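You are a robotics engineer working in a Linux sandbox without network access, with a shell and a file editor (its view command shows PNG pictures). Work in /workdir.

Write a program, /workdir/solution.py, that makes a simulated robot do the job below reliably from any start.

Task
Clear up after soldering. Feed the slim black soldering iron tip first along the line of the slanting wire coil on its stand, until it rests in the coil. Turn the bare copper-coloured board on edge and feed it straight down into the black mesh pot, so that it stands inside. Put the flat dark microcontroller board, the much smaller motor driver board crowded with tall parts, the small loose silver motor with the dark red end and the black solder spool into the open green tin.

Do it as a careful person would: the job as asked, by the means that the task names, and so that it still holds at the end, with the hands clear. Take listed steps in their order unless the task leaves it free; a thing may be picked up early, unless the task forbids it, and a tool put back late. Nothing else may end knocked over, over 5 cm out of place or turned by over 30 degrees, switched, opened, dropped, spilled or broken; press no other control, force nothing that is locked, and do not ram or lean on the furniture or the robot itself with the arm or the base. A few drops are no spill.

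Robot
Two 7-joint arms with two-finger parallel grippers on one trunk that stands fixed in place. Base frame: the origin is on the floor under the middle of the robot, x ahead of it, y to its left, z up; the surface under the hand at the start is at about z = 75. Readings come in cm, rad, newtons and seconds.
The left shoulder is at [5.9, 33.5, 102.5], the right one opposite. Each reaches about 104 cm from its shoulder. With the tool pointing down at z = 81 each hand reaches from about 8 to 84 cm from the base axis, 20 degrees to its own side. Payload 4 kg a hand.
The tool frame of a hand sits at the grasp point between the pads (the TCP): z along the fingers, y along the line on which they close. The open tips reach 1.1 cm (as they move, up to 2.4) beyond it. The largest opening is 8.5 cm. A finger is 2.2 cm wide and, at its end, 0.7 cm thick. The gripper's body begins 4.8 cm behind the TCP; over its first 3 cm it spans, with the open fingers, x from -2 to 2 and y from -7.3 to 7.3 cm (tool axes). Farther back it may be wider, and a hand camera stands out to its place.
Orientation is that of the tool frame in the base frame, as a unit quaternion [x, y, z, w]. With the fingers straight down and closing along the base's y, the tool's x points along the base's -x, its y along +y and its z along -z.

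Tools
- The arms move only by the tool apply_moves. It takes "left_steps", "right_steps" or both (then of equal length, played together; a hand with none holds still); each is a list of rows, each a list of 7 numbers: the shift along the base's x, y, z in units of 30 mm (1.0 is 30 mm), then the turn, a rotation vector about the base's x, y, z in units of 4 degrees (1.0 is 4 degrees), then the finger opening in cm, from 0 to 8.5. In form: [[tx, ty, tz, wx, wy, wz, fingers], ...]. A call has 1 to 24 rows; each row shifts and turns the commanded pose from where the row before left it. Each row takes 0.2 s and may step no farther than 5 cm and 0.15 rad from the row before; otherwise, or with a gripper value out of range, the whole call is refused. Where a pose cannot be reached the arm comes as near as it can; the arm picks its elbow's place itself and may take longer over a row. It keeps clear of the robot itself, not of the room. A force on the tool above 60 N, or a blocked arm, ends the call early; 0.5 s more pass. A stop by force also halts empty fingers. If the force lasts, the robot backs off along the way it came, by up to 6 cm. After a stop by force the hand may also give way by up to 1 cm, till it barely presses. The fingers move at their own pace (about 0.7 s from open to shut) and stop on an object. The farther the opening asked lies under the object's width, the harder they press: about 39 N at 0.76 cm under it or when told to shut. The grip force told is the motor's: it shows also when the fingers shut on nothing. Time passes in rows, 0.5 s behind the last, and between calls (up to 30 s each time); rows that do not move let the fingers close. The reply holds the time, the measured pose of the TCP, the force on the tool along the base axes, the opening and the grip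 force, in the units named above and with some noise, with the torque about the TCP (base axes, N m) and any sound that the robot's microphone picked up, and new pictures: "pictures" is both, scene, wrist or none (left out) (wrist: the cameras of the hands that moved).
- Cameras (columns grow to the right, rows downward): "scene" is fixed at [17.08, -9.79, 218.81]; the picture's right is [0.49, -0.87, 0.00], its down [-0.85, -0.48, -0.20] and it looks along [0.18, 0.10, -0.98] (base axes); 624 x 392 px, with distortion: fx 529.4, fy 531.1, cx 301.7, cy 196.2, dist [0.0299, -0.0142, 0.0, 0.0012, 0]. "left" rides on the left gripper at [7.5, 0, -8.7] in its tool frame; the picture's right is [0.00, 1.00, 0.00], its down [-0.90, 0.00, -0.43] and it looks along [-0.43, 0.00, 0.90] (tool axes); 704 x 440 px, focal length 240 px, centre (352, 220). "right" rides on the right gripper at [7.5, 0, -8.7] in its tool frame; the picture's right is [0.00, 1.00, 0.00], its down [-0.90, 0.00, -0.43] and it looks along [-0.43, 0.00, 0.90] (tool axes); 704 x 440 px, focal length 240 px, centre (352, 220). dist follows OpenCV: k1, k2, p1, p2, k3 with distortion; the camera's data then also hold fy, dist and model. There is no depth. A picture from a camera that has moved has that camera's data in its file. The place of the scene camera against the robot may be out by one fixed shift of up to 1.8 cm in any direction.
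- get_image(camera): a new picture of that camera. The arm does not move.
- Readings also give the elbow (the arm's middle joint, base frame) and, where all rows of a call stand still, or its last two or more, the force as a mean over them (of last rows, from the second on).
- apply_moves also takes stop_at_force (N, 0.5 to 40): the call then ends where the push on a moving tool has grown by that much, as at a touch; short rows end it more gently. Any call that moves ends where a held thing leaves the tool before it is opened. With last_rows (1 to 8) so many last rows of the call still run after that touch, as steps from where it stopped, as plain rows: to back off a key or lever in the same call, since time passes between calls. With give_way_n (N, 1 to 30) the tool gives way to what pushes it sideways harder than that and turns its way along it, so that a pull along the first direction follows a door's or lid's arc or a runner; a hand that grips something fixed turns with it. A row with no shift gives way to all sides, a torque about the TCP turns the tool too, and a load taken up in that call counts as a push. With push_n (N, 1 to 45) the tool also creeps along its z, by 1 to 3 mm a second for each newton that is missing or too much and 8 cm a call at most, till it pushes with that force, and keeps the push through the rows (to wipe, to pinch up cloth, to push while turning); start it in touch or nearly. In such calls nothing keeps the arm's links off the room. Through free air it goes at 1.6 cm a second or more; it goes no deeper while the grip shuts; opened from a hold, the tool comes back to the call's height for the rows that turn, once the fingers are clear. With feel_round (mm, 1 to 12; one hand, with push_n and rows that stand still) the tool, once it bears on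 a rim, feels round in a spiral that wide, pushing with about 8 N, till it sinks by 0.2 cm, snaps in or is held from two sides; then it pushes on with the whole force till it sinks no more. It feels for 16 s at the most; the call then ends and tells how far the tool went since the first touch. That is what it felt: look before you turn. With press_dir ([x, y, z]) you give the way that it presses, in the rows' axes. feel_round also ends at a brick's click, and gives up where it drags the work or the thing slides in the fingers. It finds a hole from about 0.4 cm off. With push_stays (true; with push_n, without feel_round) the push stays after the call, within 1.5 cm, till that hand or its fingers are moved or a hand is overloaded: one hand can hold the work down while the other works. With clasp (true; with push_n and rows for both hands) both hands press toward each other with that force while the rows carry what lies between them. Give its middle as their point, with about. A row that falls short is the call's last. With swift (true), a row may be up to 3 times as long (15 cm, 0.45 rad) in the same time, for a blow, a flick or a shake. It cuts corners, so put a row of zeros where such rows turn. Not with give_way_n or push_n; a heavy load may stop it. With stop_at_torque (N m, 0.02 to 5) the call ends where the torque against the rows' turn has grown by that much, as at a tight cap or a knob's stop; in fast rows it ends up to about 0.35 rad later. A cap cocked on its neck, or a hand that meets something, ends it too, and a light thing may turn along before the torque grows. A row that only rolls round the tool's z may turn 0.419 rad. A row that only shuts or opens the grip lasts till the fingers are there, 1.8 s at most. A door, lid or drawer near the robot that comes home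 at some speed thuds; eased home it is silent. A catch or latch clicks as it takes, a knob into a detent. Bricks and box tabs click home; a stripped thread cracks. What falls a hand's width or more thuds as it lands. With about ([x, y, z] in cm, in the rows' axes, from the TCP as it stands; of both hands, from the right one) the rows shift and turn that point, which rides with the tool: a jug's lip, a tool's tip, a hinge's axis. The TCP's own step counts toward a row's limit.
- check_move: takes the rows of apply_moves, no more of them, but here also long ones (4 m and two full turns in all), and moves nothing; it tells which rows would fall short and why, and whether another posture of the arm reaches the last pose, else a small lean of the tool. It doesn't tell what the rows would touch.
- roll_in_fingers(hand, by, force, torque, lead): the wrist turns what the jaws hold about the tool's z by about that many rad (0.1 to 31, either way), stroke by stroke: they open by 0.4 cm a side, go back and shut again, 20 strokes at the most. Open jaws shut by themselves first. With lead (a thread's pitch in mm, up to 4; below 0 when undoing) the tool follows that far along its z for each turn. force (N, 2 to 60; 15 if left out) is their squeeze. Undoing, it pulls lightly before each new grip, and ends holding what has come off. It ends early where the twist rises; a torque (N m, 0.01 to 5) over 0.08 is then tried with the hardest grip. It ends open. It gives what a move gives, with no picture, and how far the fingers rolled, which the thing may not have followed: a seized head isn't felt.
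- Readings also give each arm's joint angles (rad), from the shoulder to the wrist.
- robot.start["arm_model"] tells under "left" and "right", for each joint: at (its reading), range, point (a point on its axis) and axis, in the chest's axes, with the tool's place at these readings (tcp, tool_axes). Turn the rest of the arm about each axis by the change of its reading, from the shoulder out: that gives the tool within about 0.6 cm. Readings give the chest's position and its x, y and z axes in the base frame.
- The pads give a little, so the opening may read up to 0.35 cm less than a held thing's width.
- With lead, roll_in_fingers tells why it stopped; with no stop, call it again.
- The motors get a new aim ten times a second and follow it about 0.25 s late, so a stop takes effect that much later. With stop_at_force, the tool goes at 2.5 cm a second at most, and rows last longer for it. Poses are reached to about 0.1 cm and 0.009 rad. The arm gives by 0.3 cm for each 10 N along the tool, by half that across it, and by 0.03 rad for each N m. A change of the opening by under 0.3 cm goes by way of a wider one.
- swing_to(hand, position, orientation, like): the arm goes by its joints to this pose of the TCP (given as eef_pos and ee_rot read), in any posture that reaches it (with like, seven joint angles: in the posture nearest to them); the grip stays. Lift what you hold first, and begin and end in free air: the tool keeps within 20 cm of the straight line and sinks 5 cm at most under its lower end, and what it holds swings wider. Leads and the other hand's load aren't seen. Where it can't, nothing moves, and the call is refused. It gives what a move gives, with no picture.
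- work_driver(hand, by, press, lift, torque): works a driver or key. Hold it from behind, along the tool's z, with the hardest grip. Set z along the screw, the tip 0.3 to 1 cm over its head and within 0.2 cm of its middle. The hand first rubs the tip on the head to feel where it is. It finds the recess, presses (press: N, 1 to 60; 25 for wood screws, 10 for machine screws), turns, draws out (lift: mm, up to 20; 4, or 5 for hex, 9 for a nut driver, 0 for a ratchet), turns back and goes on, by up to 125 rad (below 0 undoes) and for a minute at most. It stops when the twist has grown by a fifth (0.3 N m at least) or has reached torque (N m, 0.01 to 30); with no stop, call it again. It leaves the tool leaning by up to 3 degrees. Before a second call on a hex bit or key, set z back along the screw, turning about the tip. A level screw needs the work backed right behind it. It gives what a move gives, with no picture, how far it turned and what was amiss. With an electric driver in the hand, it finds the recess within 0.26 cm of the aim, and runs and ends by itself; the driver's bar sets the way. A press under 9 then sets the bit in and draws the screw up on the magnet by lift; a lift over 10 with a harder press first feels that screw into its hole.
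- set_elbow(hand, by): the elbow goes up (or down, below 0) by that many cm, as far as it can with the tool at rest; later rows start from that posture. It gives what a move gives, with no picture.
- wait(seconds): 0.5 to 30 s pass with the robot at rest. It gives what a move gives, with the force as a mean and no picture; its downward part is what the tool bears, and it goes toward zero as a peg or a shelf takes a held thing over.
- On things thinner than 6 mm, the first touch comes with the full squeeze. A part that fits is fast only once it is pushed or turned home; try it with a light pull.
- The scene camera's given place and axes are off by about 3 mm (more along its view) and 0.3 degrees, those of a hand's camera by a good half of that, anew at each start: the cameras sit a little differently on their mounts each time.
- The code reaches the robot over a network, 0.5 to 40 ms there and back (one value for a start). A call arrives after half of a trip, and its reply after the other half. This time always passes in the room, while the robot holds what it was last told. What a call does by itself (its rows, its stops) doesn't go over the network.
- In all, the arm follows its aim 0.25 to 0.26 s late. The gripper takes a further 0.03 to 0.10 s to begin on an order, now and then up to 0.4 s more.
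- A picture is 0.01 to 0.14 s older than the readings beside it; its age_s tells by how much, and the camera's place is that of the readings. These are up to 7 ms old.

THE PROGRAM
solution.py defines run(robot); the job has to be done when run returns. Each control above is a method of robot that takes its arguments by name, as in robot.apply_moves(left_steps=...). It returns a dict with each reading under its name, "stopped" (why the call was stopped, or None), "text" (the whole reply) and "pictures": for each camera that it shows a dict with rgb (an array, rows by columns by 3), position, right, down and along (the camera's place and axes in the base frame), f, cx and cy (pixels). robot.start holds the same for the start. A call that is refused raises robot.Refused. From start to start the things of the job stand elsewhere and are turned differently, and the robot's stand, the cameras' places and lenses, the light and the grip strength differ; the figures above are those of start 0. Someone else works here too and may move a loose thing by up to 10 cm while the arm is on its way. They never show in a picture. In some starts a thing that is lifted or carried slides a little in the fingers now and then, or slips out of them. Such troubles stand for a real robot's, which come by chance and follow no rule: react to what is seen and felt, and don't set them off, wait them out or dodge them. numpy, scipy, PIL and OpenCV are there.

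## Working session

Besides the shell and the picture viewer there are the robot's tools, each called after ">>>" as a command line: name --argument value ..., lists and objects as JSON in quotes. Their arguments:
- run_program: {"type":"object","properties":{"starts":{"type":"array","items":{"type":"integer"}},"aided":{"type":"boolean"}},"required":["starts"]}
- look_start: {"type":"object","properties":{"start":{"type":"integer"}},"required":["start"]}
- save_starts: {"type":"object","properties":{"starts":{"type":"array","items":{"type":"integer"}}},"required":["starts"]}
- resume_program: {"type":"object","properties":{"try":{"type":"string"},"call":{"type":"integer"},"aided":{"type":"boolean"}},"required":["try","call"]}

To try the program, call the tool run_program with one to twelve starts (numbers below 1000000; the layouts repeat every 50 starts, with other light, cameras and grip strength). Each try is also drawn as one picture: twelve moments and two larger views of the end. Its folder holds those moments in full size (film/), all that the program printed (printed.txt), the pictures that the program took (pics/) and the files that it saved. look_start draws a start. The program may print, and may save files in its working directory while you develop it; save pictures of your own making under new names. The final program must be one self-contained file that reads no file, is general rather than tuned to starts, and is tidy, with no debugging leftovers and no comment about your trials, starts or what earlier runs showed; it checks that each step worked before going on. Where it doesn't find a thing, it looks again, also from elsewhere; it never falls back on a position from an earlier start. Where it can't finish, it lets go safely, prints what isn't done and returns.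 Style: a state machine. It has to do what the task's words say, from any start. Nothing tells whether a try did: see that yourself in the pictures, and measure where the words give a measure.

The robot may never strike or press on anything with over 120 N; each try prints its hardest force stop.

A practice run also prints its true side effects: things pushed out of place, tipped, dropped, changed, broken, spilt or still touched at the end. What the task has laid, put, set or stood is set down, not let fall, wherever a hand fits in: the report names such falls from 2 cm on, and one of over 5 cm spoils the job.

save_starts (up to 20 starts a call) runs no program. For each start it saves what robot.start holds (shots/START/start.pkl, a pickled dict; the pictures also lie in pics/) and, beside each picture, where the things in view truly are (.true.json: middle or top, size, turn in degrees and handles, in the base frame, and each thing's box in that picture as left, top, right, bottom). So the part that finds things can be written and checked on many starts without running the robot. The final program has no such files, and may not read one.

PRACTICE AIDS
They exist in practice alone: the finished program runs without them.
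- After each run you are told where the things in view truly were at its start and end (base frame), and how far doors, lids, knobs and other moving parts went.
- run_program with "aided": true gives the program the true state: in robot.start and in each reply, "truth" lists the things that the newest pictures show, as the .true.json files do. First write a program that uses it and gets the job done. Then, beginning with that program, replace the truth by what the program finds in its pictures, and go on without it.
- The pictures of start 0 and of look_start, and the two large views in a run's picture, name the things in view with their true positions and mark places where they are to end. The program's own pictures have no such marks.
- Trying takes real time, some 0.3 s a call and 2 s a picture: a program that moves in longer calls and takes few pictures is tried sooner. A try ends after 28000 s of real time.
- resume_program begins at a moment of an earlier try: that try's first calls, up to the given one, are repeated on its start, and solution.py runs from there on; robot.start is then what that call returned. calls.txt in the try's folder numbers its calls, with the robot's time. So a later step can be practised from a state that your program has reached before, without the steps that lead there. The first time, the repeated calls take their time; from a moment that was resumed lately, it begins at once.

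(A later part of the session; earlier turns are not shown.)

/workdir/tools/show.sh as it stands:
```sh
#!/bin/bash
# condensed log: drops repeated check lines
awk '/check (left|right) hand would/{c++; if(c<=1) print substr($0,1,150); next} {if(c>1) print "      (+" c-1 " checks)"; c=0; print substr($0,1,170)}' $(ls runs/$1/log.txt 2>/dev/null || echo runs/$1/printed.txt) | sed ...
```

>>> run_program --starts '[127,128,129,130,131,132,133,134,135,136,137,138]' --aided true

```text
start 127: the program ran to its end; ended at 764 s after 427 calls; force stops 0; side effects: none; picture: runs/043_start127/film.png
truly, at the start (base frame, cm): cordless soldering iron middle [43.8, -8.8, 75.6], turned -90.0 degrees; iron stand coil top [62.0, -6.0, 76.2], turned -90.0 degrees; copper perfboard middle [57.3, -20.2, 75.1], turned -106.0 degrees; pen pot top [54.4, -33.7, 75.4], turned 71.0 degrees; microcontroller board middle [52.4, 1.5, 75.7], turned -175.0 degrees; battery tin top [53.2, 18.6, 75.4], turned 2.0 degrees; motor driver board middle [73.5, 18.3, 76.4], turned -83.0 degrees; small brushed motor middle [69.6, 23.3, 76.2], turned -93.0 degrees; solder spool middle [44.6, 37.0, 76.7], turned 73.0 degrees; pen pot middle [54.4, -33.7, 79.9], turned 71.0 degrees; battery tin middle [53.2, 18.6, 77.5], turned 2.0 degrees; iron stand middle [62.0, -8.0, 78.2], turned -90.0 degrees; data cable middle [72.6, -16.2, 75.3]; earphone splitter middle [71.6, 32.4, 75.3], turned 165.0 degrees; anticlockwise propeller middle [68.9, 58.5, 98.0], turned -90.0 degrees; usb plug middle [77.3, -11.2, 75.4], turned 17.0 degrees
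truly, at the end (base frame, cm): cordless soldering iron middle [62.0, -9.1, 81.1], turned 18.0 degrees; iron stand coil top [62.0, -5.3, 76.2], turned -90.0 degrees; copper perfboard middle [54.6, -35.5, 78.7], turned -180.0 degrees; pen pot top [54.4, -33.7, 75.4], turned 71.0 degrees; microcontroller board middle [49.5, 18.8, 76.1], turned -87.0 degrees; battery tin top [53.2, 18.6, 75.4], turned 2.0 degrees; motor driver board middle [55.0, 14.4, 76.8], turned -180.0 degrees; small brushed motor middle [54.9, 22.8, 76.5], turned -178.0 degrees; solder spool middle [58.2, 18.9, 77.1], turned 96.0 degrees; pen pot middle [54.4, -33.7, 79.9], turned 71.0 degrees; anticlockwise propeller middle [68.9, 58.5, 98.0], turned -90.0 degrees; front left motor middle [68.9, 58.5, 94.8], turned to 0.0 degrees (shut 0.0, open 360.0); battery tin middle [53.2, 18.6, 77.5], turned 2.0 degrees; iron power switch middle [61.2, -11.1, 83.2], slid to 0.0 (shut 0.0, open 0.6)
truly, parts that move: front left motor turns from 0 (shut) to 360 (open) degrees: 0 at the start, 0 to 0 on the way, 0 at the end; pitch stick turns from 0 (shut) to 24 (open) degrees: 0 at the start, 0 to 0 on the way, 0 at the end; front right motor turns from 0 (shut) to 360 (open) degrees: -0 at the start, -0 to -0 on the way, -0 at the end; transmitter power switch slides from 0 (shut) to 8 (open) mm: 0 at the start, 0 to 0 on the way, 0 at the end; roll trim slider slides from -8 (shut) to 8 (open) mm: -0 at the start, -0 to -0 on the way, -0 at the end; roll gimbal turns from 0 (shut) to 24 (open) degrees: -0 at the start, -0 to -0 on the way, -0 at the end; kitchen scale tare button slides from 0 (shut) to 2 (open) mm: -0 at the start, -0 to -0 on the way, -0 at the end; sprung minus contact slides from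 0 (shut) to 5 (open) mm: -0 at the start, -0 to -0 on the way, -0 at the end
setbacks {'iron': 1, 'board': 1, 'controller': 1, 'spool': 1} done 6 cpu 144

start 128: the program ran to its end; ended at 545 s after 307 calls; force stops 0; side effects: none; picture: runs/043_start128/film.png
truly, at the start (base frame, cm): cordless soldering iron middle [43.8, -8.8, 75.6], turned -90.0 degrees; iron stand coil top [62.0, -6.0, 76.2], turned -90.0 degrees; copper perfboard middle [43.0, -18.2, 75.1], turned 137.0 degrees; pen pot top [53.0, -31.3, 75.4], turned -42.0 degrees; microcontroller board middle [50.3, 7.7, 75.7], turned 98.0 degrees; battery tin top [47.8, 22.7, 75.4], turned 98.0 degrees; motor driver board middle [63.4, 18.6, 76.4], turned 16.0 degrees; small brushed motor middle [66.5, 25.0, 76.2], turned 74.0 degrees; solder spool middle [47.9, 44.9, 76.7], turned -28.0 degrees; battery tin middle [47.8, 22.7, 77.5], turned 98.0 degrees; iron stand middle [62.0, -8.0, 78.2], turned -90.0 degrees; pen pot middle [53.0, -31.3, 79.9], turned -42.0 degrees; data cable middle [72.6, -16.2, 75.3]
truly, at the end (base frame, cm): cordless soldering iron middle [62.0, -8.8, 81.1], turned 15.0 degrees; iron stand coil top [62.0, -5.0, 76.2], turned -90.0 degrees; copper perfboard middle [53.2, -33.1, 78.6], turned -179.0 degrees; pen pot top [53.0, -31.3, 75.4], turned -42.0 degrees; microcontroller board middle [48.0, 18.9, 76.1], turned 7.0 degrees; battery tin top [47.8, 22.7, 75.4], turned 98.0 degrees; motor driver board middle [51.4, 25.3, 76.8], turned 90.0 degrees; small brushed motor middle [43.6, 24.4, 76.5], turned 97.0 degrees; solder spool middle [47.2, 27.8, 77.1], turned -120.0 degrees; pen pot middle [53.0, -31.3, 79.9], turned -42.0 degrees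; anticlockwise propeller middle [68.9, 58.5, 98.0], turned -90.0 degrees; front left motor middle [68.9, 58.5, 94.8], turned to 0.0 degrees (shut 0.0, open 360.0); battery tin middle [47.8, 22.7, 77.5], turned 98.0 degrees; iron power switch middle [61.2, -10.8, 83.3], slid to 0.0 (shut 0.0, open 0.6)
truly, parts that move: front left motor turns from 0 (shut) to 360 (open) degrees: 0 at the start, 0 to 0 on the way, 0 at the end; pitch stick turns from 0 (shut) to 24 (open) degrees: 0 at the start, 0 to 0 on the way, 0 at the end; transmitter power switch slides from 0 (shut) to 8 (open) mm: 0 at the start, 0 to 0 on the way, 0 at the end; yaw trim slider slides from -8 (shut) to 8 (open) mm: -0 at the start, -0 to -0 on the way, -0 at the end; roll trim slider slides from -8 (shut) to 8 (open) mm: -0 at the start, -0 to -0 on the way, -0 at the end; roll gimbal turns from 0 (shut) to 24 (open) degrees: -0 at the start, -0 to -0 on the way, -0 at the end; kitchen scale tare button slides from 0 (shut) to 2 (open) mm: -0 at the start, -0 to -0 on the way, -0 at the end; sprung minus contact slides from 0 (shut) to 5 (open) mm: -0 at the start, -0 to -0 on the way, -0 at the end
setbacks {} done 6 cpu 110

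start 129: the program did not end by itself; ended at 67 s after 74 calls; force stops 0; side effects: none; picture: runs/043_start129/film.png
truly, at the start (base frame, cm): cordless soldering iron middle [48.8, -8.8, 75.6], turned -90.0 degrees; iron stand coil top [67.0, -6.0, 76.2], turned -90.0 degrees; copper perfboard middle [56.8, -19.8, 75.1], turned 127.0 degrees; pen pot top [70.1, -54.7, 75.4], turned -175.0 degrees; microcontroller board middle [55.1, 10.9, 75.7], turned -176.0 degrees; battery tin top [54.6, 27.5, 75.4], turned 49.0 degrees; motor driver board middle [64.9, -1.2, 76.4], turned -91.0 degrees; small brushed motor middle [52.6, 53.2, 76.2], turned -125.0 degrees; solder spool middle [73.5, 23.9, 76.7], turned 160.0 degrees; battery tin middle [54.6, 27.5, 77.5], turned 49.0 degrees; anticlockwise propeller middle [73.9, 58.5, 98.0], turned -90.0 degrees; front left motor middle [73.9, 58.5, 94.8], turned to 0.0 degrees (shut 0.0, open 360.0); earphone splitter middle [76.6, 32.4, 75.3], turned 165.0 degrees; iron power switch middle [45.8, -8.0, 75.3], slid to 0.0 (shut 0.0, open 0.6); transmitter power switch middle [84.6, 13.9, 81.0], slid to 0.0 (shut 0.0, open 0.8); broken propeller middle [86.3, 31.0, 75.3], turned 121.0 degrees
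truly, at the end (base frame, cm): cordless soldering iron middle [48.8, -8.8, 75.6], turned -90.0 degrees; iron stand coil top [67.0, -6.0, 76.2], turned -90.0 degrees; copper perfboard middle [56.8, -19.8, 75.1], turned 127.0 degrees; pen pot top [70.1, -54.7, 75.4], turned -175.0 degrees; microcontroller board middle [55.1, 10.9, 75.7], turned -176.0 degrees; battery tin top [54.6, 27.5, 75.4], turned 49.0 degrees; motor driver board middle [64.9, -1.2, 76.4], turned -91.0 degrees; small brushed motor middle [52.6, 53.2, 76.2], turned -125.0 degrees; solder spool middle [73.5, 23.9, 76.7], turned 160.0 degrees; iron stand middle [67.0, -8.0, 78.2], turned -90.0 degrees; battery tin middle [54.6, 27.5, 77.5], turned 49.0 degrees; data cable middle [77.6, -16.2, 75.3]; anticlockwise propeller middle [73.9, 58.5, 98.0], turned -90.0 degrees; front left motor middle [73.9, 58.5, 94.8], turned to 0.0 degrees (shut 0.0, open 360.0); usb plug middle [82.3, -11.2, 75.4], turned 17.0 degrees; transmitter power switch middle [84.6, 13.9, 81.0], slid to 0.0 (shut 0.0, open 0.8)
truly, parts that move: front left motor turns from 0 (shut) to 360 (open) degrees: 0 at the start, 0 to 0 on the way, 0 at the end; iron power switch slides from 0 (shut) to 6 (open) mm: 0 at the start, 0 to 0 on the way, 0 at the end; transmitter power switch slides from 0 (shut) to 8 (open) mm: 0 at the start, 0 to 0 on the way, 0 at the end; yaw trim slider slides from -8 (shut) to 8 (open) mm: -0 at the start, -0 to -0 on the way, -0 at the end; roll trim slider slides from -8 (shut) to 8 (open) mm: -0 at the start, -0 to -0 on the way, -0 at the end; pitch stick turns from 0 (shut) to 24 (open) degrees: 0 at the start, 0 to 0 on the way, 0 at the end; kitchen scale tare button slides from 0 (shut)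 to 2 (open) mm: -0 at the start, -0 to -0 on the way, -0 at the end; sprung minus contact slides from 0 (shut) to 5 (open) mm: -0 at the start, -0 to -0 on the way, -0 at the end

start 130: the program ran to its end; ended at 915 s after 515 calls; force stops 0; side effects: none; picture: runs/043_start130/film.png
truly, at the start (base frame, cm): cordless soldering iron middle [43.8, -3.8, 75.6], turned -90.0 degrees; iron stand coil top [62.0, -1.0, 76.2], turned -90.0 degrees; copper perfboard middle [51.1, 1.6, 75.1], turned 170.0 degrees; pen pot top [51.8, -14.7, 75.4], turned 155.0 degrees; microcontroller board middle [48.0, 10.0, 75.7], turned -90.0 degrees; battery tin top [46.4, 21.6, 75.4], turned -6.0 degrees; motor driver board middle [65.6, 6.0, 76.4], turned -89.0 degrees; small brushed motor middle [46.1, 34.9, 76.2], turned 136.0 degrees; solder spool middle [55.7, 57.3, 76.7], turned -132.0 degrees; pen pot middle [51.8, -14.7, 79.9], turned 155.0 degrees; battery tin middle [46.4, 21.6, 77.5], turned -6.0 degrees; iron stand middle [62.0, -3.0, 78.2], turned -90.0 degrees; anticlockwise propeller middle [68.9, 63.5, 98.0], turned -90.0 degrees; data cable middle [72.6, -11.2, 75.3]
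truly, at the end (base frame, cm): cordless soldering iron middle [48.3, -9.5, 75.6], turned -102.0 degrees; iron stand coil top [62.0, -1.0, 76.2], turned -90.0 degrees; copper perfboard middle [51.8, -16.5, 78.6], turned 180.0 degrees; pen pot top [51.8, -14.7, 75.4], turned 154.0 degrees; microcontroller board middle [49.5, 22.2, 76.1], turned 39.0 degrees; battery tin top [46.4, 21.6, 75.4], turned -6.0 degrees; motor driver board middle [44.4, 18.1, 76.8], turned 173.0 degrees; small brushed motor middle [44.5, 26.3, 76.5], turned -6.0 degrees; solder spool middle [41.4, 22.5, 77.1], turned 87.0 degrees; battery tin middle [46.4, 21.6, 77.5], turned -6.0 degrees; anticlockwise propeller middle [68.9, 63.5, 98.0], turned -90.0 degrees; pen pot middle [51.8, -14.7, 79.9], turned 154.0 degrees; earphone splitter middle [71.6, 37.4, 75.3], turned 165.0 degrees
truly, parts that move: pitch stick turns from 0 (shut) to 24 (open) degrees: 0 at the start, 0 to 0 on the way, 0 at the end; front left motor turns from 0 (shut) to 360 (open) degrees: 0 at the start, 0 to 0 on the way, 0 at the end; transmitter power switch slides from 0 (shut) to 8 (open) mm: 0 at the start, 0 to 0 on the way, 0 at the end; yaw trim slider slides from -8 (shut) to 8 (open) mm: -0 at the start, -0 to -0 on the way, -0 at the end; roll trim slider slides from -8 (shut) to 8 (open) mm: -0 at the start, -0 to -0 on the way, -0 at the end; roll gimbal turns from 0 (shut) to 24 (open) degrees: -0 at the start, -0 to -0 on the way, -0 at the end; pitch trim slider slides from -8 (shut) to 8 (open) mm: -0 at the start, -0 to -0 on the way, -0 at the end; kitchen scale tare button slides from 0 (shut) to 2 (open) mm: -0 at the start, -0 to -0 on the way, -0 at the end
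setbacks {'iron': 9} done 5 cpu 132

start 131: the program ran to its end; ended at 697 s after 375 calls; force stops 0; side effects: none; picture: runs/043_start131/film.png
truly, at the start (base frame, cm): cordless soldering iron middle [43.8, -3.8, 75.6], turned -90.0 degrees; iron stand coil top [62.0, -1.0, 76.2], turned -90.0 degrees; copper perfboard middle [44.3, -36.7, 75.1], turned -157.0 degrees; pen pot top [56.1, -42.7, 75.4], turned 125.0 degrees; microcontroller board middle [47.1, 4.6, 75.7], turned 115.0 degrees; battery tin top [46.4, 26.0, 75.4], turned 180.0 degrees; motor driver board middle [58.3, 7.6, 76.4], turned 88.0 degrees; small brushed motor middle [51.9, 55.0, 76.2], turned -141.0 degrees; solder spool middle [56.2, 49.1, 76.7], turned -156.0 degrees; battery tin middle [46.4, 26.0, 77.5], turned 180.0 degrees; iron stand middle [62.0, -3.0, 78.2], turned -90.0 degrees; data cable middle [72.6, -11.2, 75.3]; anticlockwise propeller middle [68.9, 63.5, 98.0], turned -90.0 degrees; front left motor middle [68.9, 63.5, 94.8], turned to 0.0 degrees (shut 0.0, open 360.0); usb plug middle [77.3, -6.2, 75.4], turned 17.0 degrees; pen pot middle [56.1, -42.7, 79.9], turned 125.0 degrees
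truly, at the end (base frame, cm): cordless soldering iron middle [62.0, -4.1, 81.1], turned 16.0 degrees; iron stand coil top [62.0, -0.3, 76.2], turned -90.0 degrees; copper perfboard middle [56.1, -44.5, 78.6], turned -179.0 degrees; pen pot top [56.1, -42.7, 75.4], turned 125.0 degrees; microcontroller board middle [42.8, 26.0, 76.1], turned 90.0 degrees; battery tin top [46.4, 26.0, 75.4], turned 180.0 degrees; motor driver board middle [48.3, 29.5, 76.8], turned 102.0 degrees; small brushed motor middle [48.3, 22.2, 76.5], turned 0.0 degrees; solder spool middle [51.4, 25.7, 77.1], turned -157.0 degrees; pen pot middle [56.1, -42.7, 79.9], turned 125.0 degrees; battery tin middle [46.4, 26.0, 77.5], turned 180.0 degrees; anticlockwise propeller middle [68.9, 63.5, 98.0], turned -90.0 degrees; front left motor middle [68.9, 63.5, 94.8], turned to 0.0 degrees (shut 0.0, open 360.0)
truly, parts that move: front left motor turns from 0 (shut) to 360 (open) degrees: 0 at the start, 0 to 0 on the way, 0 at the end; transmitter power switch slides from 0 (shut) to 8 (open) mm: 0 at the start, 0 to 0 on the way, 0 at the end; roll trim slider slides from -8 (shut) to 8 (open) mm: -0 at the start, -0 to -0 on the way, -0 at the end; yaw trim slider slides from -8 (shut) to 8 (open) mm: -0 at the start, -0 to -0 on the way, -0 at the end; pitch stick turns from 0 (shut) to 24 (open) degrees: 0 at the start, 0 to 0 on the way, 0 at the end; kitchen scale tare button slides from 0 (shut) to 2 (open) mm: -0 at the start, -0 to -0 on the way, -0 at the end; sprung minus contact slides from 0 (shut) to 5 (open) mm: -0 at the start, -0 to -0 on the way, -0 at the end; roll gimbal turns from 0 (shut) to 24 (open) degrees: -0 at the start, -0 to -0 on the way, -0 at the end
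setbacks {'board': 2} done 6 cpu 125

start 132: the program did not end by itself; ended at 71 s after 74 calls; force stops 0; side effects: none; picture: runs/043_start132/film.png
truly, at the start (base frame, cm): cordless soldering iron middle [38.8, -3.8, 75.6], turned -90.0 degrees; iron stand coil top [57.0, -1.0, 76.2], turned -90.0 degrees; copper perfboard middle [38.6, -35.7, 75.1], turned -93.0 degrees; pen pot top [52.4, -31.1, 75.4], turned 79.0 degrees; microcontroller board middle [50.9, -12.1, 75.7], turned 133.0 degrees; battery tin top [45.4, 34.3, 75.4], turned 140.0 degrees; motor driver board middle [44.4, 8.4, 76.4], turned 27.0 degrees; small brushed motor middle [37.7, 20.4, 76.2], turned -71.0 degrees; solder spool middle [52.2, 52.1, 76.7], turned -98.0 degrees; battery tin middle [45.4, 34.3, 77.5], turned 140.0 degrees; pen pot middle [52.4, -31.1, 79.9], turned 79.0 degrees; iron stand middle [57.0, -3.0, 78.2], turned -90.0 degrees; clockwise propeller middle [84.1, 38.4, 98.0], turned -90.0 degrees; anticlockwise propeller middle [63.9, 63.5, 98.0], turned -90.0 degrees; front left motor middle [63.9, 63.5, 94.8], turned to 0.0 degrees (shut 0.0, open 360.0); round data plug middle [74.2, 13.2, 77.1], turned -14.0 degrees
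truly, at the end (base frame, cm): cordless soldering iron middle [38.8, -3.8, 75.6], turned -90.0 degrees; iron stand coil top [57.0, -1.0, 76.2], turned -90.0 degrees; copper perfboard middle [38.6, -35.7, 75.1], turned -93.0 degrees; pen pot top [52.4, -31.1, 75.4], turned 79.0 degrees; microcontroller board middle [50.9, -12.1, 75.7], turned 133.0 degrees; battery tin top [45.4, 34.3, 75.4], turned 140.0 degrees; motor driver board middle [44.4, 8.4, 76.4], turned 27.0 degrees; small brushed motor middle [37.7, 20.4, 76.2], turned -71.0 degrees; solder spool middle [52.2, 52.1, 76.7], turned -98.0 degrees; battery tin middle [45.4, 34.3, 77.5], turned 140.0 degrees; iron stand middle [57.0, -3.0, 78.2], turned -90.0 degrees; data cable middle [67.6, -11.2, 75.3]; usb plug middle [72.3, -6.2, 75.4], turned 17.0 degrees; round data plug middle [74.2, 13.2, 77.1], turned -14.0 degrees; transmitter power switch middle [74.6, 18.9, 81.0], slid to 0.0 (shut 0.0, open 0.8); pen pot middle [52.4, -31.1, 79.9], turned 79.0 degrees
truly, parts that move: front left motor turns from 0 (shut) to 360 (open) degrees: 0 at the start, 0 to 0 on the way, 0 at the end; pitch stick turns from 0 (shut) to 24 (open) degrees: 0 at the start, 0 to 0 on the way, 0 at the end; roll gimbal turns from 0 (shut) to 24 (open) degrees: -0 at the start, -0 to -0 on the way, -0 at the end; transmitter power switch slides from 0 (shut) to 8 (open) mm: 0 at the start, 0 to 0 on the way, 0 at the end; front right motor turns from 0 (shut) to 360 (open) degrees: -0 at the start, -0 to -0 on the way, -0 at the end; yaw trim slider slides from -8 (shut) to 8 (open) mm: -0 at the start, -0 to -0 on the way, -0 at the end; throttle stick turns from -24 (shut) to 24 (open) degrees: -24 at the start, -24 to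 -24 on the way, -24 at the end; sprung minus contact slides from 0 (shut) to 5 (open) mm: -0 at the start, -0 to -0 on the way, -0 at the end

start 133: the program ran to its end; ended at 937 s after 560 calls; force stops 0; side effects: none; picture: runs/043_start133/film.png
truly, at the start (base frame, cm): cordless soldering iron middle [43.8, -13.8, 75.6], turned -90.0 degrees; iron stand coil top [62.0, -11.0, 76.2], turned -90.0 degrees; copper perfboard middle [50.6, -37.5, 75.1], turned 167.0 degrees; pen pot top [61.7, -52.7, 75.4], turned 95.0 degrees; microcontroller board middle [53.1, -5.9, 75.7], turned 12.0 degrees; battery tin top [63.7, 14.4, 75.4], turned -9.0 degrees; motor driver board middle [56.1, 2.9, 76.4], turned -147.0 degrees; small brushed motor middle [42.1, 17.0, 76.2], turned 164.0 degrees; solder spool middle [48.1, 22.9, 76.7], turned 36.0 degrees; iron stand middle [62.0, -13.0, 78.2], turned -90.0 degrees; data cable middle [72.6, -21.2, 75.3]; battery tin middle [63.7, 14.4, 77.5], turned -9.0 degrees; pen pot middle [61.7, -52.7, 79.9], turned 95.0 degrees; usb plug middle [77.3, -16.2, 75.4], turned 17.0 degrees
truly, at the end (base frame, cm): cordless soldering iron middle [62.0, -14.1, 81.1], turned 19.0 degrees; iron stand coil top [61.9, -10.4, 76.2], turned -89.0 degrees; copper perfboard middle [61.9, -54.4, 78.7], turned -180.0 degrees; pen pot top [61.7, -52.7, 75.4], turned 95.0 degrees; microcontroller board middle [68.1, 13.8, 76.1], turned 81.0 degrees; battery tin top [63.7, 14.4, 75.4], turned -9.0 degrees; motor driver board middle [62.9, 18.3, 76.8], turned 79.0 degrees; small brushed motor middle [62.2, 10.6, 76.5], turned 171.0 degrees; solder spool middle [58.6, 15.2, 77.1], turned 25.0 degrees; pen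 pot middle [61.7, -52.7, 79.9], turned 95.0 degrees; iron power switch middle [61.2, -16.2, 83.3], slid to 0.0 (shut 0.0, open 0.6)
truly, parts that move: front left motor turns from 0 (shut) to 360 (open) degrees: 0 at the start, 0 to 0 on the way, 0 at the end; transmitter power switch slides from 0 (shut) to 8 (open) mm: 0 at the start, 0 to 0 on the way, 0 at the end; front right motor turns from 0 (shut) to 360 (open) degrees: -0 at the start, -0 to -0 on the way, -0 at the end; roll trim slider slides from -8 (shut) to 8 (open) mm: -0 at the start, -0 to -0 on the way, -0 at the end; yaw trim slider slides from -8 (shut) to 8 (open) mm: -0 at the start, -0 to -0 on the way, -0 at the end; pitch stick turns from 0 (shut) to 24 (open) degrees: 0 at the start, 0 to 0 on the way, 0 at the end; kitchen scale tare button slides from 0 (shut) to 2 (open) mm: -0 at the start, -0 to -0 on the way, -0 at the end; sprung minus contact slides from 0 (shut) to 5 (open) mm: -0 at the start, -0 to -0 on the way, -0 at the end
setbacks {'board': 4} done 6 cpu 131

start 134: the program ran to its end; ended at 656 s after 353 calls; force stops 0; side effects: none; picture: runs/043_start134/film.png
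truly, at the start (base frame, cm): cordless soldering iron middle [43.8, -13.8, 75.6], turned -90.0 degrees; iron stand coil top [62.0, -11.0, 76.2], turned -90.0 degrees; copper perfboard middle [47.0, -41.6, 75.1], turned -49.0 degrees; pen pot top [61.3, -45.7, 75.4], turned -30.0 degrees; microcontroller board middle [52.3, -0.6, 75.7], turned -58.0 degrees; battery tin top [46.6, 21.2, 75.4], turned 171.0 degrees; motor driver board middle [65.0, -22.5, 76.4], turned -93.0 degrees; small brushed motor middle [56.0, 37.1, 76.2], turned -129.0 degrees; solder spool middle [60.1, 44.8, 76.7], turned 38.0 degrees; battery tin middle [46.6, 21.2, 77.5], turned 171.0 degrees; earphone splitter middle [71.6, 27.4, 75.3], turned 165.0 degrees; iron stand middle [62.0, -13.0, 78.2], turned -90.0 degrees; pen pot middle [61.3, -45.7, 79.9], turned -30.0 degrees; anticlockwise propeller middle [68.9, 53.5, 98.0], turned -90.0 degrees; front left motor middle [68.9, 53.5, 94.8], turned to 0.0 degrees (shut 0.0, open 360.0); clockwise propeller middle [89.1, 28.4, 98.0], turned -90.0 degrees
truly, at the end (base frame, cm): cordless soldering iron middle [62.0, -13.6, 81.1], turned 17.0 degrees; iron stand coil top [62.0, -9.9, 76.2], turned -90.0 degrees; copper perfboard middle [61.4, -47.5, 78.7], turned 0.0 degrees; microcontroller board middle [51.0, 20.8, 76.1], turned -99.0 degrees; battery tin top [46.6, 21.2, 75.4], turned 171.0 degrees; motor driver board middle [45.4, 24.9, 76.8], turned -130.0 degrees; small brushed motor middle [44.4, 17.5, 76.5], turned 171.0 degrees; solder spool middle [41.6, 21.8, 77.1], turned 106.0 degrees; anticlockwise propeller middle [68.9, 53.5, 98.0], turned -90.0 degrees; front left motor middle [68.9, 53.5, 94.8], turned to 0.0 degrees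 (shut 0.0, open 360.0); pen pot middle [61.3, -45.7, 79.9], turned -30.0 degrees; battery tin middle [46.6, 21.2, 77.5], turned 171.0 degrees; iron power switch middle [61.2, -15.6, 83.3], slid to 0.0 (shut 0.0, open 0.6)
truly, parts that move: front left motor turns from 0 (shut) to 360 (open) degrees: 0 at the start, 0 to 0 on the way, 0 at the end; front right motor turns from 0 (shut) to 360 (open) degrees: -0 at the start, -0 to -0 on the way, -0 at the end; transmitter power switch slides from 0 (shut) to 8 (open) mm: 0 at the start, 0 to 0 on the way, 0 at the end; roll trim slider slides from -8 (shut) to 8 (open) mm: -0 at the start, -0 to -0 on the way, -0 at the end; yaw trim slider slides from -8 (shut) to 8 (open) mm: -0 at the start, -0 to -0 on the way, -0 at the end; pitch stick turns from 0 (shut) to 24 (open) degrees: 0 at the start, 0 to 0 on the way, 0 at the end; kitchen scale tare button slides from 0 (shut) to 2 (open) mm: -0 at the start, -0 to -0 on the way, -0 at the end; sprung minus contact slides from 0 (shut) to 5 (open) mm: -0 at the start, -0 to -0 on the way, -0 at the end
setbacks {} done 6 cpu 119

start 135: the program ran to its end; ended at 557 s after 305 calls; force stops 0; side effects: none; picture: runs/043_start135/film.png
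truly, at the start (base frame, cm): cordless soldering iron middle [43.8, -8.8, 75.6], turned -90.0 degrees; iron stand coil top [62.0, -6.0, 76.2], turned -90.0 degrees; copper perfboard middle [46.6, -16.3, 75.1], turned -13.0 degrees; pen pot top [46.1, -47.2, 75.4], turned -172.0 degrees; microcontroller board middle [68.7, 17.1, 75.7], turned 12.0 degrees; battery tin top [48.6, 16.9, 75.4], turned -135.0 degrees; motor driver board middle [62.5, -1.8, 76.4], turned -20.0 degrees; small brushed motor middle [60.8, 47.3, 76.2], turned 76.0 degrees; solder spool middle [49.1, 37.4, 76.7], turned -45.0 degrees; iron stand middle [62.0, -8.0, 78.2], turned -90.0 degrees; battery tin middle [48.6, 16.9, 77.5], turned -135.0 degrees; data cable middle [72.6, -16.2, 75.3]; pen pot middle [46.1, -47.2, 79.9], turned -172.0 degrees; usb plug middle [77.3, -11.2, 75.4], turned 17.0 degrees
truly, at the end (base frame, cm): cordless soldering iron middle [61.9, -8.9, 81.1], turned 16.0 degrees; iron stand coil top [61.9, -5.1, 76.2], turned -90.0 degrees; copper perfboard middle [46.1, -49.0, 78.6], turned 0.0 degrees; pen pot top [46.1, -47.2, 75.4], turned -172.0 degrees; microcontroller board middle [46.1, 14.1, 76.1], turned 134.0 degrees; battery tin top [48.6, 16.9, 75.4], turned -135.0 degrees; motor driver board middle [46.8, 21.1, 76.8], turned -137.0 degrees; small brushed motor middle [51.9, 15.8, 76.5], turned -48.0 degrees; solder spool middle [52.2, 20.2, 77.1], turned -7.0 degrees; pen pot middle [46.1, -47.2, 79.9], turned -172.0 degrees; anticlockwise propeller middle [68.9, 58.5, 98.0], turned -90.0 degrees; battery tin middle [48.6, 16.9, 77.5], turned -135.0 degrees; iron power switch middle [61.1, -10.9, 83.3], slid to 0.0 (shut 0.0, open 0.6)
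truly, parts that move: front left motor turns from 0 (shut) to 360 (open) degrees: 0 at the start, 0 to 0 on the way, 0 at the end; pitch stick turns from 0 (shut) to 24 (open) degrees: 0 at the start, 0 to 0 on the way, 0 at the end; transmitter power switch slides from 0 (shut) to 8 (open) mm: 0 at the start, 0 to 0 on the way, 0 at the end; roll trim slider slides from -8 (shut) to 8 (open) mm: -0 at the start, -0 to -0 on the way, -0 at the end; roll gimbal turns from 0 (shut) to 24 (open) degrees: -0 at the start, -0 to -0 on the way, -0 at the end; kitchen scale tare button slides from 0 (shut) to 2 (open) mm: -0 at the start, -0 to -0 on the way, -0 at the end; sprung minus contact slides from 0 (shut) to 5 (open) mm: -0 at the start, -0 to -0 on the way, -0 at the end; iron power switch slides from 0 (shut) to 6 (open) mm: 0 at the start, 0 to 0 on the way, 0 at the end
setbacks {} done 6 cpu 116

start 136: the program ran to its end; ended at 655 s after 365 calls; force stops 0; side effects: none; picture: runs/043_start136/film.png
truly, at the start (base frame, cm): cordless soldering iron middle [48.8, -3.8, 75.6], turned -90.0 degrees; iron stand coil top [67.0, -1.0, 76.2], turned -90.0 degrees; copper perfboard middle [51.9, -39.0, 75.1], turned -7.0 degrees; pen pot top [59.3, -50.6, 75.4], turned -128.0 degrees; microcontroller board middle [53.8, 7.8, 75.7], turned 90.0 degrees; battery tin top [57.0, 27.3, 75.4], turned 9.0 degrees; motor driver board middle [64.8, 12.9, 76.4], turned 177.0 degrees; small brushed motor middle [52.0, 42.6, 76.2], turned -163.0 degrees; solder spool middle [55.4, 57.9, 76.7], turned -161.0 degrees; battery tin middle [57.0, 27.3, 77.5], turned 9.0 degrees; iron stand middle [67.0, -3.0, 78.2], turned -90.0 degrees
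truly, at the end (base frame, cm): cordless soldering iron middle [67.2, -3.8, 81.1], turned 18.0 degrees; iron stand coil top [67.2, -0.1, 76.2], turned -89.0 degrees; copper perfboard middle [59.3, -52.4, 78.6], turned 0.0 degrees; pen pot top [59.3, -50.6, 75.4], turned -128.0 degrees; microcontroller board middle [52.9, 26.5, 76.1], turned 99.0 degrees; battery tin top [57.0, 27.3, 75.4], turned 9.0 degrees; motor driver board middle [58.5, 31.7, 76.8], turned -171.0 degrees; small brushed motor middle [59.3, 24.0, 76.5], turned -170.0 degrees; solder spool middle [61.7, 28.2, 77.1], turned 94.0 degrees; pen pot middle [59.3, -50.6, 79.9], turned -128.0 degrees; battery tin middle [57.0, 27.3, 77.5], turned 9.0 degrees; anticlockwise propeller middle [73.9, 63.5, 98.0], turned -90.0 degrees; front left motor middle [73.9, 63.5, 94.8], turned to 0.0 degrees (shut 0.0, open 360.0)
truly, parts that move: front left motor turns from 0 (shut) to 360 (open) degrees: 0 at the start, 0 to 0 on the way, 0 at the end; front right motor turns from 0 (shut) to 360 (open) degrees: -0 at the start, -0 to -0 on the way, -0 at the end; transmitter power switch slides from 0 (shut) to 8 (open) mm: 0 at the start, 0 to 0 on the way, 0 at the end; roll trim slider slides from -8 (shut) to 8 (open) mm: -0 at the start, -0 to -0 on the way, -0 at the end; pitch stick turns from 0 (shut) to 24 (open) degrees: 0 at the start, 0 to 0 on the way, 0 at the end; sprung minus contact slides from 0 (shut) to 5 (open) mm: -0 at the start, -0 to -0 on the way, -0 at the end; kitchen scale tare button slides from 0 (shut) to 2 (open) mm: -0 at the start, -0 to -0 on the way, -0 at the end; roll gimbal turns from 0 (shut) to 24 (open) degrees: -0 at the start, -0 to -0 on the way, -0 at the end
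setbacks {'motor': 1} done 6 cpu 128

start 137: the program ran to its end; ended at 844 s after 494 calls; force stops 0; side effects: none; picture: runs/043_start137/film.png
truly, at the start (base frame, cm): cordless soldering iron middle [48.8, -13.8, 75.6], turned -90.0 degrees; iron stand coil top [67.0, -11.0, 76.2], turned -90.0 degrees; copper perfboard middle [50.2, -31.1, 75.1], turned -24.0 degrees; pen pot top [64.3, -23.3, 75.4], turned -121.0 degrees; microcontroller board middle [54.4, -7.3, 75.7], turned 137.0 degrees; battery tin top [56.1, 15.2, 75.4], turned -68.0 degrees; motor driver board middle [69.3, 8.6, 76.4], turned 120.0 degrees; small brushed motor middle [64.6, 48.6, 76.2], turned -83.0 degrees; solder spool middle [47.4, 42.7, 76.7], turned 158.0 degrees; pen pot middle [64.3, -23.3, 79.9], turned -121.0 degrees; battery tin middle [56.1, 15.2, 77.5], turned -68.0 degrees; iron stand middle [67.0, -13.0, 78.2], turned -90.0 degrees
truly, at the end (base frame, cm): cordless soldering iron middle [67.0, -14.0, 81.1], turned 18.0 degrees; iron stand coil top [67.0, -10.3, 76.2], turned -90.0 degrees; copper perfboard middle [63.9, -21.7, 78.6], turned -167.0 degrees; pen pot top [64.3, -23.3, 75.4], turned -121.0 degrees; microcontroller board middle [57.3, 11.6, 76.1], turned 22.0 degrees; battery tin top [56.1, 15.2, 75.4], turned -68.0 degrees; motor driver board middle [58.7, 18.2, 76.8], turned -168.0 degrees; small brushed motor middle [51.9, 15.8, 76.5], turned 151.0 degrees; solder spool middle [54.1, 19.9, 77.1], turned 44.0 degrees; anticlockwise propeller middle [73.9, 53.5, 98.0], turned -90.0 degrees; front left motor middle [73.9, 53.5, 94.8], turned to 0.0 degrees (shut 0.0, open 360.0); pen pot middle [64.3, -23.3, 79.9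], turned -121.0 degrees; battery tin middle [56.1, 15.2, 77.5], turned -68.0 degrees; iron power switch middle [66.2, -16.1, 83.2], slid to 0.0 (shut 0.0, open 0.6)
truly, parts that move: front left motor turns from 0 (shut) to 360 (open) degrees: 0 at the start, 0 to 0 on the way, 0 at the end; transmitter power switch slides from 0 (shut) to 8 (open) mm: 0 at the start, 0 to 0 on the way, 0 at the end; roll trim slider slides from -8 (shut) to 8 (open) mm: -0 at the start, -0 to -0 on the way, -0 at the end; pitch stick turns from 0 (shut) to 24 (open) degrees: 0 at the start, 0 to 0 on the way, 0 at the end; sprung minus contact slides from 0 (shut) to 5 (open) mm: -0 at the start, -0 to -0 on the way, -0 at the end; iron power switch slides from 0 (shut) to 6 (open) mm: 0 at the start, 0 to 0.1 on the way, 0 at the end; bind button slides from 0 (shut) to 2 (open) mm: -0 at the start, -0 to -0 on the way, -0 at the end
setbacks {'board': 1, 'controller': 1, 'spool': 2, 'motor': 1} done 6 cpu 136

start 138: the program ran to its end; ended at 557 s after 294 calls; force stops 0; side effects: none; picture: runs/043_start138/film.png
truly, at the start (base frame, cm): cordless soldering iron middle [48.8, -8.8, 75.6], turned -90.0 degrees; iron stand coil top [67.0, -6.0, 76.2], turned -90.0 degrees; copper perfboard middle [51.7, -23.5, 75.1], turned 54.0 degrees; pen pot top [51.2, -43.2, 75.4], turned -58.0 degrees; microcontroller board middle [59.9, 2.1, 75.7], turned 103.0 degrees; battery tin top [52.2, 20.7, 75.4], turned 169.0 degrees; motor driver board middle [61.8, -6.9, 76.4], turned -101.0 degrees; small brushed motor middle [49.4, 43.4, 76.2], turned 138.0 degrees; solder spool middle [77.2, 20.6, 76.7], turned 47.0 degrees; iron stand middle [67.0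, -8.0, 78.2], turned -90.0 degrees; pen pot middle [51.2, -43.2, 79.9], turned -58.0 degrees; battery tin middle [52.2, 20.7, 77.5], turned 169.0 degrees; data cable middle [77.6, -16.2, 75.3]; usb plug middle [82.3, -11.2, 75.4], turned 17.0 degrees
truly, at the end (base frame, cm): cordless soldering iron middle [66.9, -8.8, 81.1], turned 17.0 degrees; iron stand coil top [66.8, -5.1, 76.2], turned -89.0 degrees; copper perfboard middle [51.4, -44.9, 78.7], turned 0.0 degrees; pen pot top [51.2, -43.2, 75.4], turned -58.0 degrees; microcontroller board middle [56.5, 20.0, 76.1], turned 79.0 degrees; battery tin top [52.2, 20.7, 75.4], turned 169.0 degrees; motor driver board middle [49.7, 16.8, 76.8], turned 167.0 degrees; small brushed motor middle [51.8, 24.6, 76.5], turned 78.0 degrees; solder spool middle [47.6, 22.3, 77.1], turned 40.0 degrees; pen pot middle [51.2, -43.2, 79.9], turned -58.0 degrees; battery tin middle [52.2, 20.7, 77.5], turned 169.0 degrees
truly, parts that move: front left motor turns from 0 (shut) to 360 (open) degrees: 0 at the start, 0 to 0 on the way, 0 at the end; transmitter power switch slides from 0 (shut) to 8 (open) mm: 0 at the start, 0 to 0 on the way, 0 at the end; roll trim slider slides from -8 (shut) to 8 (open) mm: -0 at the start, -0 to -0 on the way, -0 at the end; pitch stick turns from 0 (shut) to 24 (open) degrees: 0 at the start, 0 to 0 on the way, 0 at the end; kitchen scale tare button slides from 0 (shut) to 2 (open) mm: -0 at the start, -0 to -0 on the way, -0 at the end; sprung minus contact slides from 0 (shut) to 5 (open) mm: -0 at the start, -0 to -0 on the way, -0 at the end; iron power switch slides from 0 (shut) to 6 (open) mm: 0 at the start, 0 to 0 on the way, 0 at the end; roll gimbal turns from 0 (shut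) to 24 (open) degrees: -0 at the start, -0 to -0 on the way, -0 at the end
setbacks {} done 6 cpu 107
```

```bash
cd /workdir; cp prog.py dev/prog_043.py; for s in 129 132; do ls -la runs/043_start$s | head -20; tail -5 runs/043_start$s/log.txt; tail -5 runs/043_start$s/printed.txt; tail -3 runs/043_start$s/calls.txt | cut -c1-200; done; free -m; dmesg 2>/dev/null | tail; df -h /workdir /tmp; cat /sys/fs/cgroup/memory.max /sys/fs/cgroup/memory.peak /sys/fs/cgroup/memory.events 2>/dev/null
```

```text
total 10736
drwxr-xr-x   4 agent agent    4096 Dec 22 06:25 .
drwxr-xr-x 138 agent agent    4096 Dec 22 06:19 ..
-rw-r--r--   1 agent agent    1543 Jan  1  1970 calls.txt
drwxr-xr-x   2 agent agent    4096 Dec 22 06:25 film
-rw-r--r--   1 agent agent 1434102 Jan  1  1970 film.png
-rw-r--r--   1 agent agent     365 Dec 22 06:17 log.txt
-rw-r--r--   1 agent agent 9411169 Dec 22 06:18 log00.pkl
drwxr-xr-x   2 agent agent    4096 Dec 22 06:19 pics
-rw-r--r--   1 agent agent       0 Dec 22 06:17 printed.txt
-rw-r--r--   1 agent agent  118024 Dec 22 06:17 solution.py
left_contact_ [-0.028, 0.229, -0.003, 1.295, 0.003, 1.614, 0.024]
   [4] SWING clock: 14.7
left_eef_pos: [47.03, 33.96, 113.99]
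left_ee_rot: [1.0, -0.001, 0.002, -0.002]
left_cont [-0.054, 0.23, -0.037, 1.293, 0.01, 1.616, 0.017]
72 65.9 s get_image
73 67.3 s apply_moves
74 67.3 s get_image
total 11004
drwxr-xr-x   4 agent agent    4096 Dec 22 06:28 .
drwxr-xr-x 138 agent agent    4096 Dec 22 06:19 ..
-rw-r--r--   1 agent agent    1544 Jan  1  1970 calls.txt
drwxr-xr-x   2 agent agent    4096 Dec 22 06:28 film
-rw-r--r--   1 agent agent 1507360 Jan  1  1970 film.png
-rw-r--r--   1 agent agent     430 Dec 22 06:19 log.txt
-rw-r--r--   1 agent agent 9612849 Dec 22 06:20 log00.pkl
drwxr-xr-x   2 agent agent    4096 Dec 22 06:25 pics
-rw-r--r--   1 agent agent       0 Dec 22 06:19 printed.txt
-rw-r--r--   1 agent agent  118024 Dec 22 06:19 solution.py
left_contact_f [-0.024, 0.23, 0.005, 1.29, -0.002, 1.62, 0.031]
   [4] SWING clock: 19.7
left_eef_pos: [47.06, 34.02, 114.03]
left_ee_rot: [1.0, -0.001, 0.001, 0.0]
left_contact [-0.028, 0.232, 0.0, 1.292, 0.0, 1.62, 0.03]
72 69.5 s get_image
73 70.8 s apply_moves
74 70.8 s get_image
               total        used        free      shared  buff/cache   available
Mem:            3987         382        3291          13         547        3604
Swap:              0           0           0
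Filesystem      Size  Used Avail Use% Mounted on
/dev/vda        252G  9.1G   73G  12% /
/dev/vda        252G  9.1G   73G  12% /
```

```bash
cd /workdir; tools/show.sh 043_start130 | sed -n '/take_iron/,/take_board/p' | cut -c1-150 | head -120
```

```text
[100] take_iron iron/iron t=145.1 cpu=76
   [109] spot r2.5 v3 stand#3 0.83 seen 0.99 [62.   -2.96 75.  ] -90 err [-0.    0.04] -0.0
   [112] spot r2.5 v1 iron#4 0.76 seen 0.97 [43.72 -3.74 75.  ] 0 err [-0.08  0.06] 0.1
   TRUTH cordless soldering iron [43.8, -3.8, 75.6] -> [47.9, -8.8, 75.6] -102.0 90
   TRUTH cordless soldering iron [47.9, -8.8, 75.6] -> [48.3, -9.5, 75.6] -102.0 90
   [115] spot r2.5 v1 iron#4 0.23 seen 0.92 [44.29 -7.4  75.  ] -31 err [-4.01  2.1 ] -19.3
   [115] spot r14 v1 iron#4 0.34 seen 0.94 [48.24 -9.41 75.  ] 170 err [-0.06  0.09] -177.7
   [122] spot r2.5 v2 iron#4 0.16 seen 0.98 [41.42 -2.91 75.  ] 104 err [-6.88  6.59] 115.5
   [122] spot r14 v2 iron#4 0.33 seen 0.97 [48.26 -9.32 75.  ] -13 err [-0.04  0.18] -1.3
   [135] spot r3 v2 iron#4 0.40 seen 0.98 [48.22 -9.38 75.  ] -12 err [-0.08  0.12] 0.1
   [138] spot r2.5 v1 iron#4 0.43 seen 0.97 [48.28 -9.49 75.  ] 169 err [-0.02  0.01] -178.9
iron: no clear way for the left hand
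[138] recover iron/iron t=257.3 cpu=89
[139] move_aside iron/board t=265.7 cpu=89
   [142] spot r2.5 v1 board#1 0.99 seen 0.97 [51.1   1.59 75.  ] 170 err [-0.   -0.01] 0.0
   [145] spot r2.5 v1 board#1 0.99 seen 0.97 [51.09  1.6  75.  ] 170 err [-0.01 -0.  ] 0.1
   [149] 282.2 left STOP p[51.04, 1.24, 77.22] F[-0.5, 0.3, 0.4] w5.72
   [151] fingers left 3.70 w4.94 g24.5 F[-3.4, 1.6, 9.4] p[50.96  1.29 77.38] z[-0.06 -0.34 -0.94] az-100
   [152] HELD board off [ 0.05 -0.05 -0.02] -0.1 w 4.94 z 78.7
   [156] 294.4 left STOP p[52.03, -0.29, 77.37] F[-0.2, 0.6, 0.4] w4.94
   [157] fingers left 5.54 w5.52 g0.1 F[-0.6, 0.2, 0.0] p[52.05 -0.24 77.36] z[-0.   -0.35 -0.94] az-90
   [161] spot r2.5 v1 board#1 0.99 seen 0.97 [ 5.2e+01 -4.0e-02  7.5e+01] 0 err [-0.   -0.04] 0.3
iron: no grasp has room
[161] recover iron/None t=301.5 cpu=90
[162] move_aside iron/board t=304.4 cpu=90
   [165] spot r2.5 v1 board#1 0.99 seen 0.97 [ 5.201e+01 -1.000e-02  7.500e+01] 0 err [ 0.01 -0.01] 0.1
   [168] spot r2.5 v1 board#1 0.99 seen 0.97 [ 5.202e+01 -1.000e-02  7.500e+01] 0 err [ 0.02 -0.01] 0.2
   [176] 322.6 left STOP p[51.99, -0.42, 77.2] F[0.0, 0.2, 0.8] w5.72
   [178] fingers left 3.70 w4.98 g23.7 F[-1.7, 0.9, 5.9] p[51.97 -0.46 77.37] z[ 0.   -0.34 -0.94] az-90
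   [179] HELD board off [-0.   -0.05  0.07] -0.4 w 4.98 z 78.6
   [183] 333.7 left STOP p[51.93, -0.52, 77.38] F[-0.3, -1.1, 1.0] w4.98
   [184] fingers left 5.58 w5.65 g0.0 F[1.2, -0.6, 1.2] p[51.93 -0.52 77.38] z[-0.   -0.34 -0.94] az-90
   [188] spot r2.5 v1 board#1 0.99 seen 0.97 [51.92 -0.08 75.  ] -0 err [0.02 0.02] -0.4
iron: no grasp has room
[188] recover iron/None t=340.6 cpu=92
[189] move_aside iron/board t=343.7 cpu=92
   [192] spot r2.5 v1 board#1 0.99 seen 0.97 [ 5.193e+01 -4.000e-02  7.500e+01] -0 err [0.03 0.06] -0.2
   [195] spot r2.5 v1 board#1 0.99 seen 0.97 [ 5.193e+01 -7.000e-02  7.500e+01] -0 err [0.03 0.03] -0.2
   [198] 356.0 left STOP p[51.81, -0.39, 77.2] F[-0.1, 0.9, 0.8] w5.71
   [200] fingers left 3.70 w4.94 g25.3 F[-1.7, 0.6, 6.1] p[51.83 -0.4  77.38] z[-0.   -0.34 -0.94] az-90
   [201] HELD board off [ 0.02  0.04 -0.06] -0.3 w 4.94 z 78.7
   [205] 367.2 left STOP p[51.98, -0.42, 77.39] F[-0.4, -0.1, 0.7] w4.94
   [206] fingers left 5.54 w5.52 g0.1 F[0.0, 0.3, -0.1] p[52.07 -0.37 77.33] z[ 0.   -0.34 -0.94] az-90
   [210] spot r2.5 v1 board#1 0.99 seen 0.97 [52.01 -0.09 75.  ] 0 err [0.01 0.01] 0.1
iron: no grasp has room
[210] recover iron/None t=374.7 cpu=93
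[211] move_aside iron/board t=377.7 cpu=93
   [214] spot r2.5 v1 board#1 0.99 seen 0.97 [51.95 -0.09 75.  ] 0 err [-0.05  0.01] 0.1
   [217] spot r2.5 v1 board#1 0.99 seen 0.97 [51.99 -0.1  75.  ] 0 err [-0.01  0.  ] 0.3
   [224] 394.4 left STOP p[51.98, -0.54, 77.22] F[0.0, -0.5, 0.2] w5.72
   [226] fingers left 3.70 w4.95 g24.7 F[-1.9, 1.7, 6.2] p[51.98 -0.54 77.38] z[ 0.   -0.34 -0.94] az-90
   [227] HELD board off [ 0.   -0.03 -0.03] -0.1 w 4.95 z 78.7
   [231] 405.8 left STOP p[51.96, -0.44, 77.37] F[-0.5, -0.4, 0.3] w4.95
   [232] fingers left 5.55 w5.52 g0.1 F[-0.6, 0.3, -0.7] p[51.97 -0.45 77.37] z[-0.01 -0.34 -0.94] az-90
   [236] spot r2.5 v1 board#1 0.99 seen 0.97 [5.201e+01 2.000e-02 7.500e+01] -1 err [0.01 0.02] 0.3
iron: no grasp has room
[236] recover iron/None t=412.2 cpu=94
[237] move_aside iron/board t=415.2 cpu=94
   [240] spot r2.5 v1 board#1 0.99 seen 0.97 [51.99 -0.   75.  ] -1 err [-0.01 -0.  ] 0.3
   [243] spot r2.5 v1 board#1 0.99 seen 0.97 [5.197e+01 1.000e-02 7.500e+01] -1 err [-0.03  0.01] 0.3
   [247] 428.3 left STOP p[51.95, -0.37, 77.22] F[1.1, -0.1, 0.6] w5.73
   [249] fingers left 3.70 w4.98 g23.7 F[-1.4, 0.7, 5.3] p[51.93 -0.34 77.39] z[-0.   -0.35 -0.94] az-91
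   [250] HELD board off [-0.01 -0.03 -0.01] -0.0 w 4.98 z 78.7
   [254] 439.3 left STOP p[52.07, -0.31, 77.37] F[-0.2, -0.6, 0.9] w4.98
   [255] fingers left 5.58 w5.67 g0.1 F[0.4, 0.3, -0.6] p[52.08 -0.3  77.36] z[-0.   -0.35 -0.94] az-90
   [259] spot r2.5 v1 board#1 0.99 seen 0.97 [5.209e+01 6.000e-02 7.500e+01] 0 err [-0.01  0.06] 0.2
iron: no grasp has room
[259] recover iron/None t=446.1 cpu=95
[260] move_aside iron/board t=449.0 cpu=95
   [263] spot r2.5 v1 board#1 0.99 seen 0.97 [5.209e+01 2.000e-02 7.500e+01] 0 err [-0.01  0.02] 0.3
   [266] spot r2.5 v1 board#1 0.99 seen 0.97 [5.207e+01 1.000e-02 7.500e+01] 0 err [-0.03  0.01] 0.3
   [274] 467.8 left STOP p[52.18, -0.35, 77.21] F[-0.1, 0.2, 0.0] w5.71
   [276] fingers left 3.70 w4.96 g25.1 F[-0.8, 0.9, 6.4] p[52.18 -0.4  77.36] z[ 0.   -0.35 -0.94] az-90
   [277] HELD board off [0.   0.05 0.05] -0.4 w 4.96 z 78.7
   [282] 479.8 left STOP p[52.01, -0.4, 77.35] F[0.3, 0.1, 1.6] w4.96
   [283] fingers left 5.56 w5.59 g0.0 F[-0.3, 0.0, 0.7] p[52.01 -0.4  77.35] z[ 0.   -0.34 -0.94] az-90
   [287] spot r2.5 v1 board#1 0.99 seen 0.97 [5.202e+01 2.000e-02 7.500e+01] 0 err [0.02 0.02] 0.3
iron: no grasp has room
[287] recover iron/None t=486.2 cpu=96
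[288] move_aside iron/board t=488.9 cpu=96
   [291] spot r2.5 v1 board#1 0.99 seen 0.97 [5.199e+01 1.000e-02 7.500e+01] 0 err [-0.01  0.01] 0.3
   [294] spot r2.5 v1 board#1 0.99 seen 0.97 [ 5.2e+01 -2.0e-02  7.5e+01] 0 err [-0.   -0.02] 0.2
   [300] 504.2 left STOP p[52.0, -0.22, 77.2] F[-0.8, -0.9, 0.4] w5.74
   [302] fingers left 3.70 w4.95 g24.7 F[-0.9, 1.7, 7.0] p[51.95 -0.29 77.38] z[-0.   -0.34 -0.94] az-90
   [303] HELD board off [ 0.02  0.04 -0.06] -0.1 w 4.95 z 78.7
   [309] 518.2 left STOP p[51.93, -0.17, 77.38] F[-0.2, 1.0, 0.1] w4.95
   [310] fingers left 5.55 w5.6 g0.0 F[0.3, 0.5, -1.1] p[51.89 -0.12 77.4 ] z[ 0.01 -0.34 -0.94] az-90
   [314] spot r2.5 v1 board#1 0.99 seen 0.97 [51.9   0.13 75.  ] 1 err [0.   0.03] -0.1
iron: no grasp has room
[314] recover iron/None t=524.9 cpu=97
[315] move_aside iron/board t=528.1 cpu=97
   [318] spot r2.5 v1 board#1 0.99 seen 0.97 [51.88  0.14 75.  ] 1 err [-0.02  0.04] -0.1
   [321] spot r2.5 v1 board#1 0.99 seen 0.97 [51.87  0.12 75.  ] 1 err [-0.03  0.02] -0.2
   [327] 543.5 left STOP p[51.95, -0.21, 77.22] F[0.1, -0.3, 1.0] w5.73
   [329] fingers left 3.70 w4.97 g25.1 F[-4.4, -0.4, 7.6] p[51.69 -0.2  77.4 ] z[ 0.   -0.34 -0.94] az-89
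   [330] HELD board off [ 0.01  0.05 -0.03] -0.5 w 4.97 z 78.7
   [337] 558.6 left STOP p[51.97, -0.32, 77.38] F[-0.1, 0.1, -0.2] w4.97
   [338] fingers left 5.57 w5.6 g0.1 F[0.0, 0.2, -0.3] p[51.99 -0.31 77.37] z[-0.   -0.34 -0.94] az-90
   [342] spot r2.5 v1 board#1 0.99 seen 0.97 [5.201e+01 3.000e-02 7.500e+01] 0 err [0.01 0.03] 0.0
iron: no grasp has room
[342] recover iron/None t=565.3 cpu=99
[343] take_board board/board t=568.0 cpu=99
```

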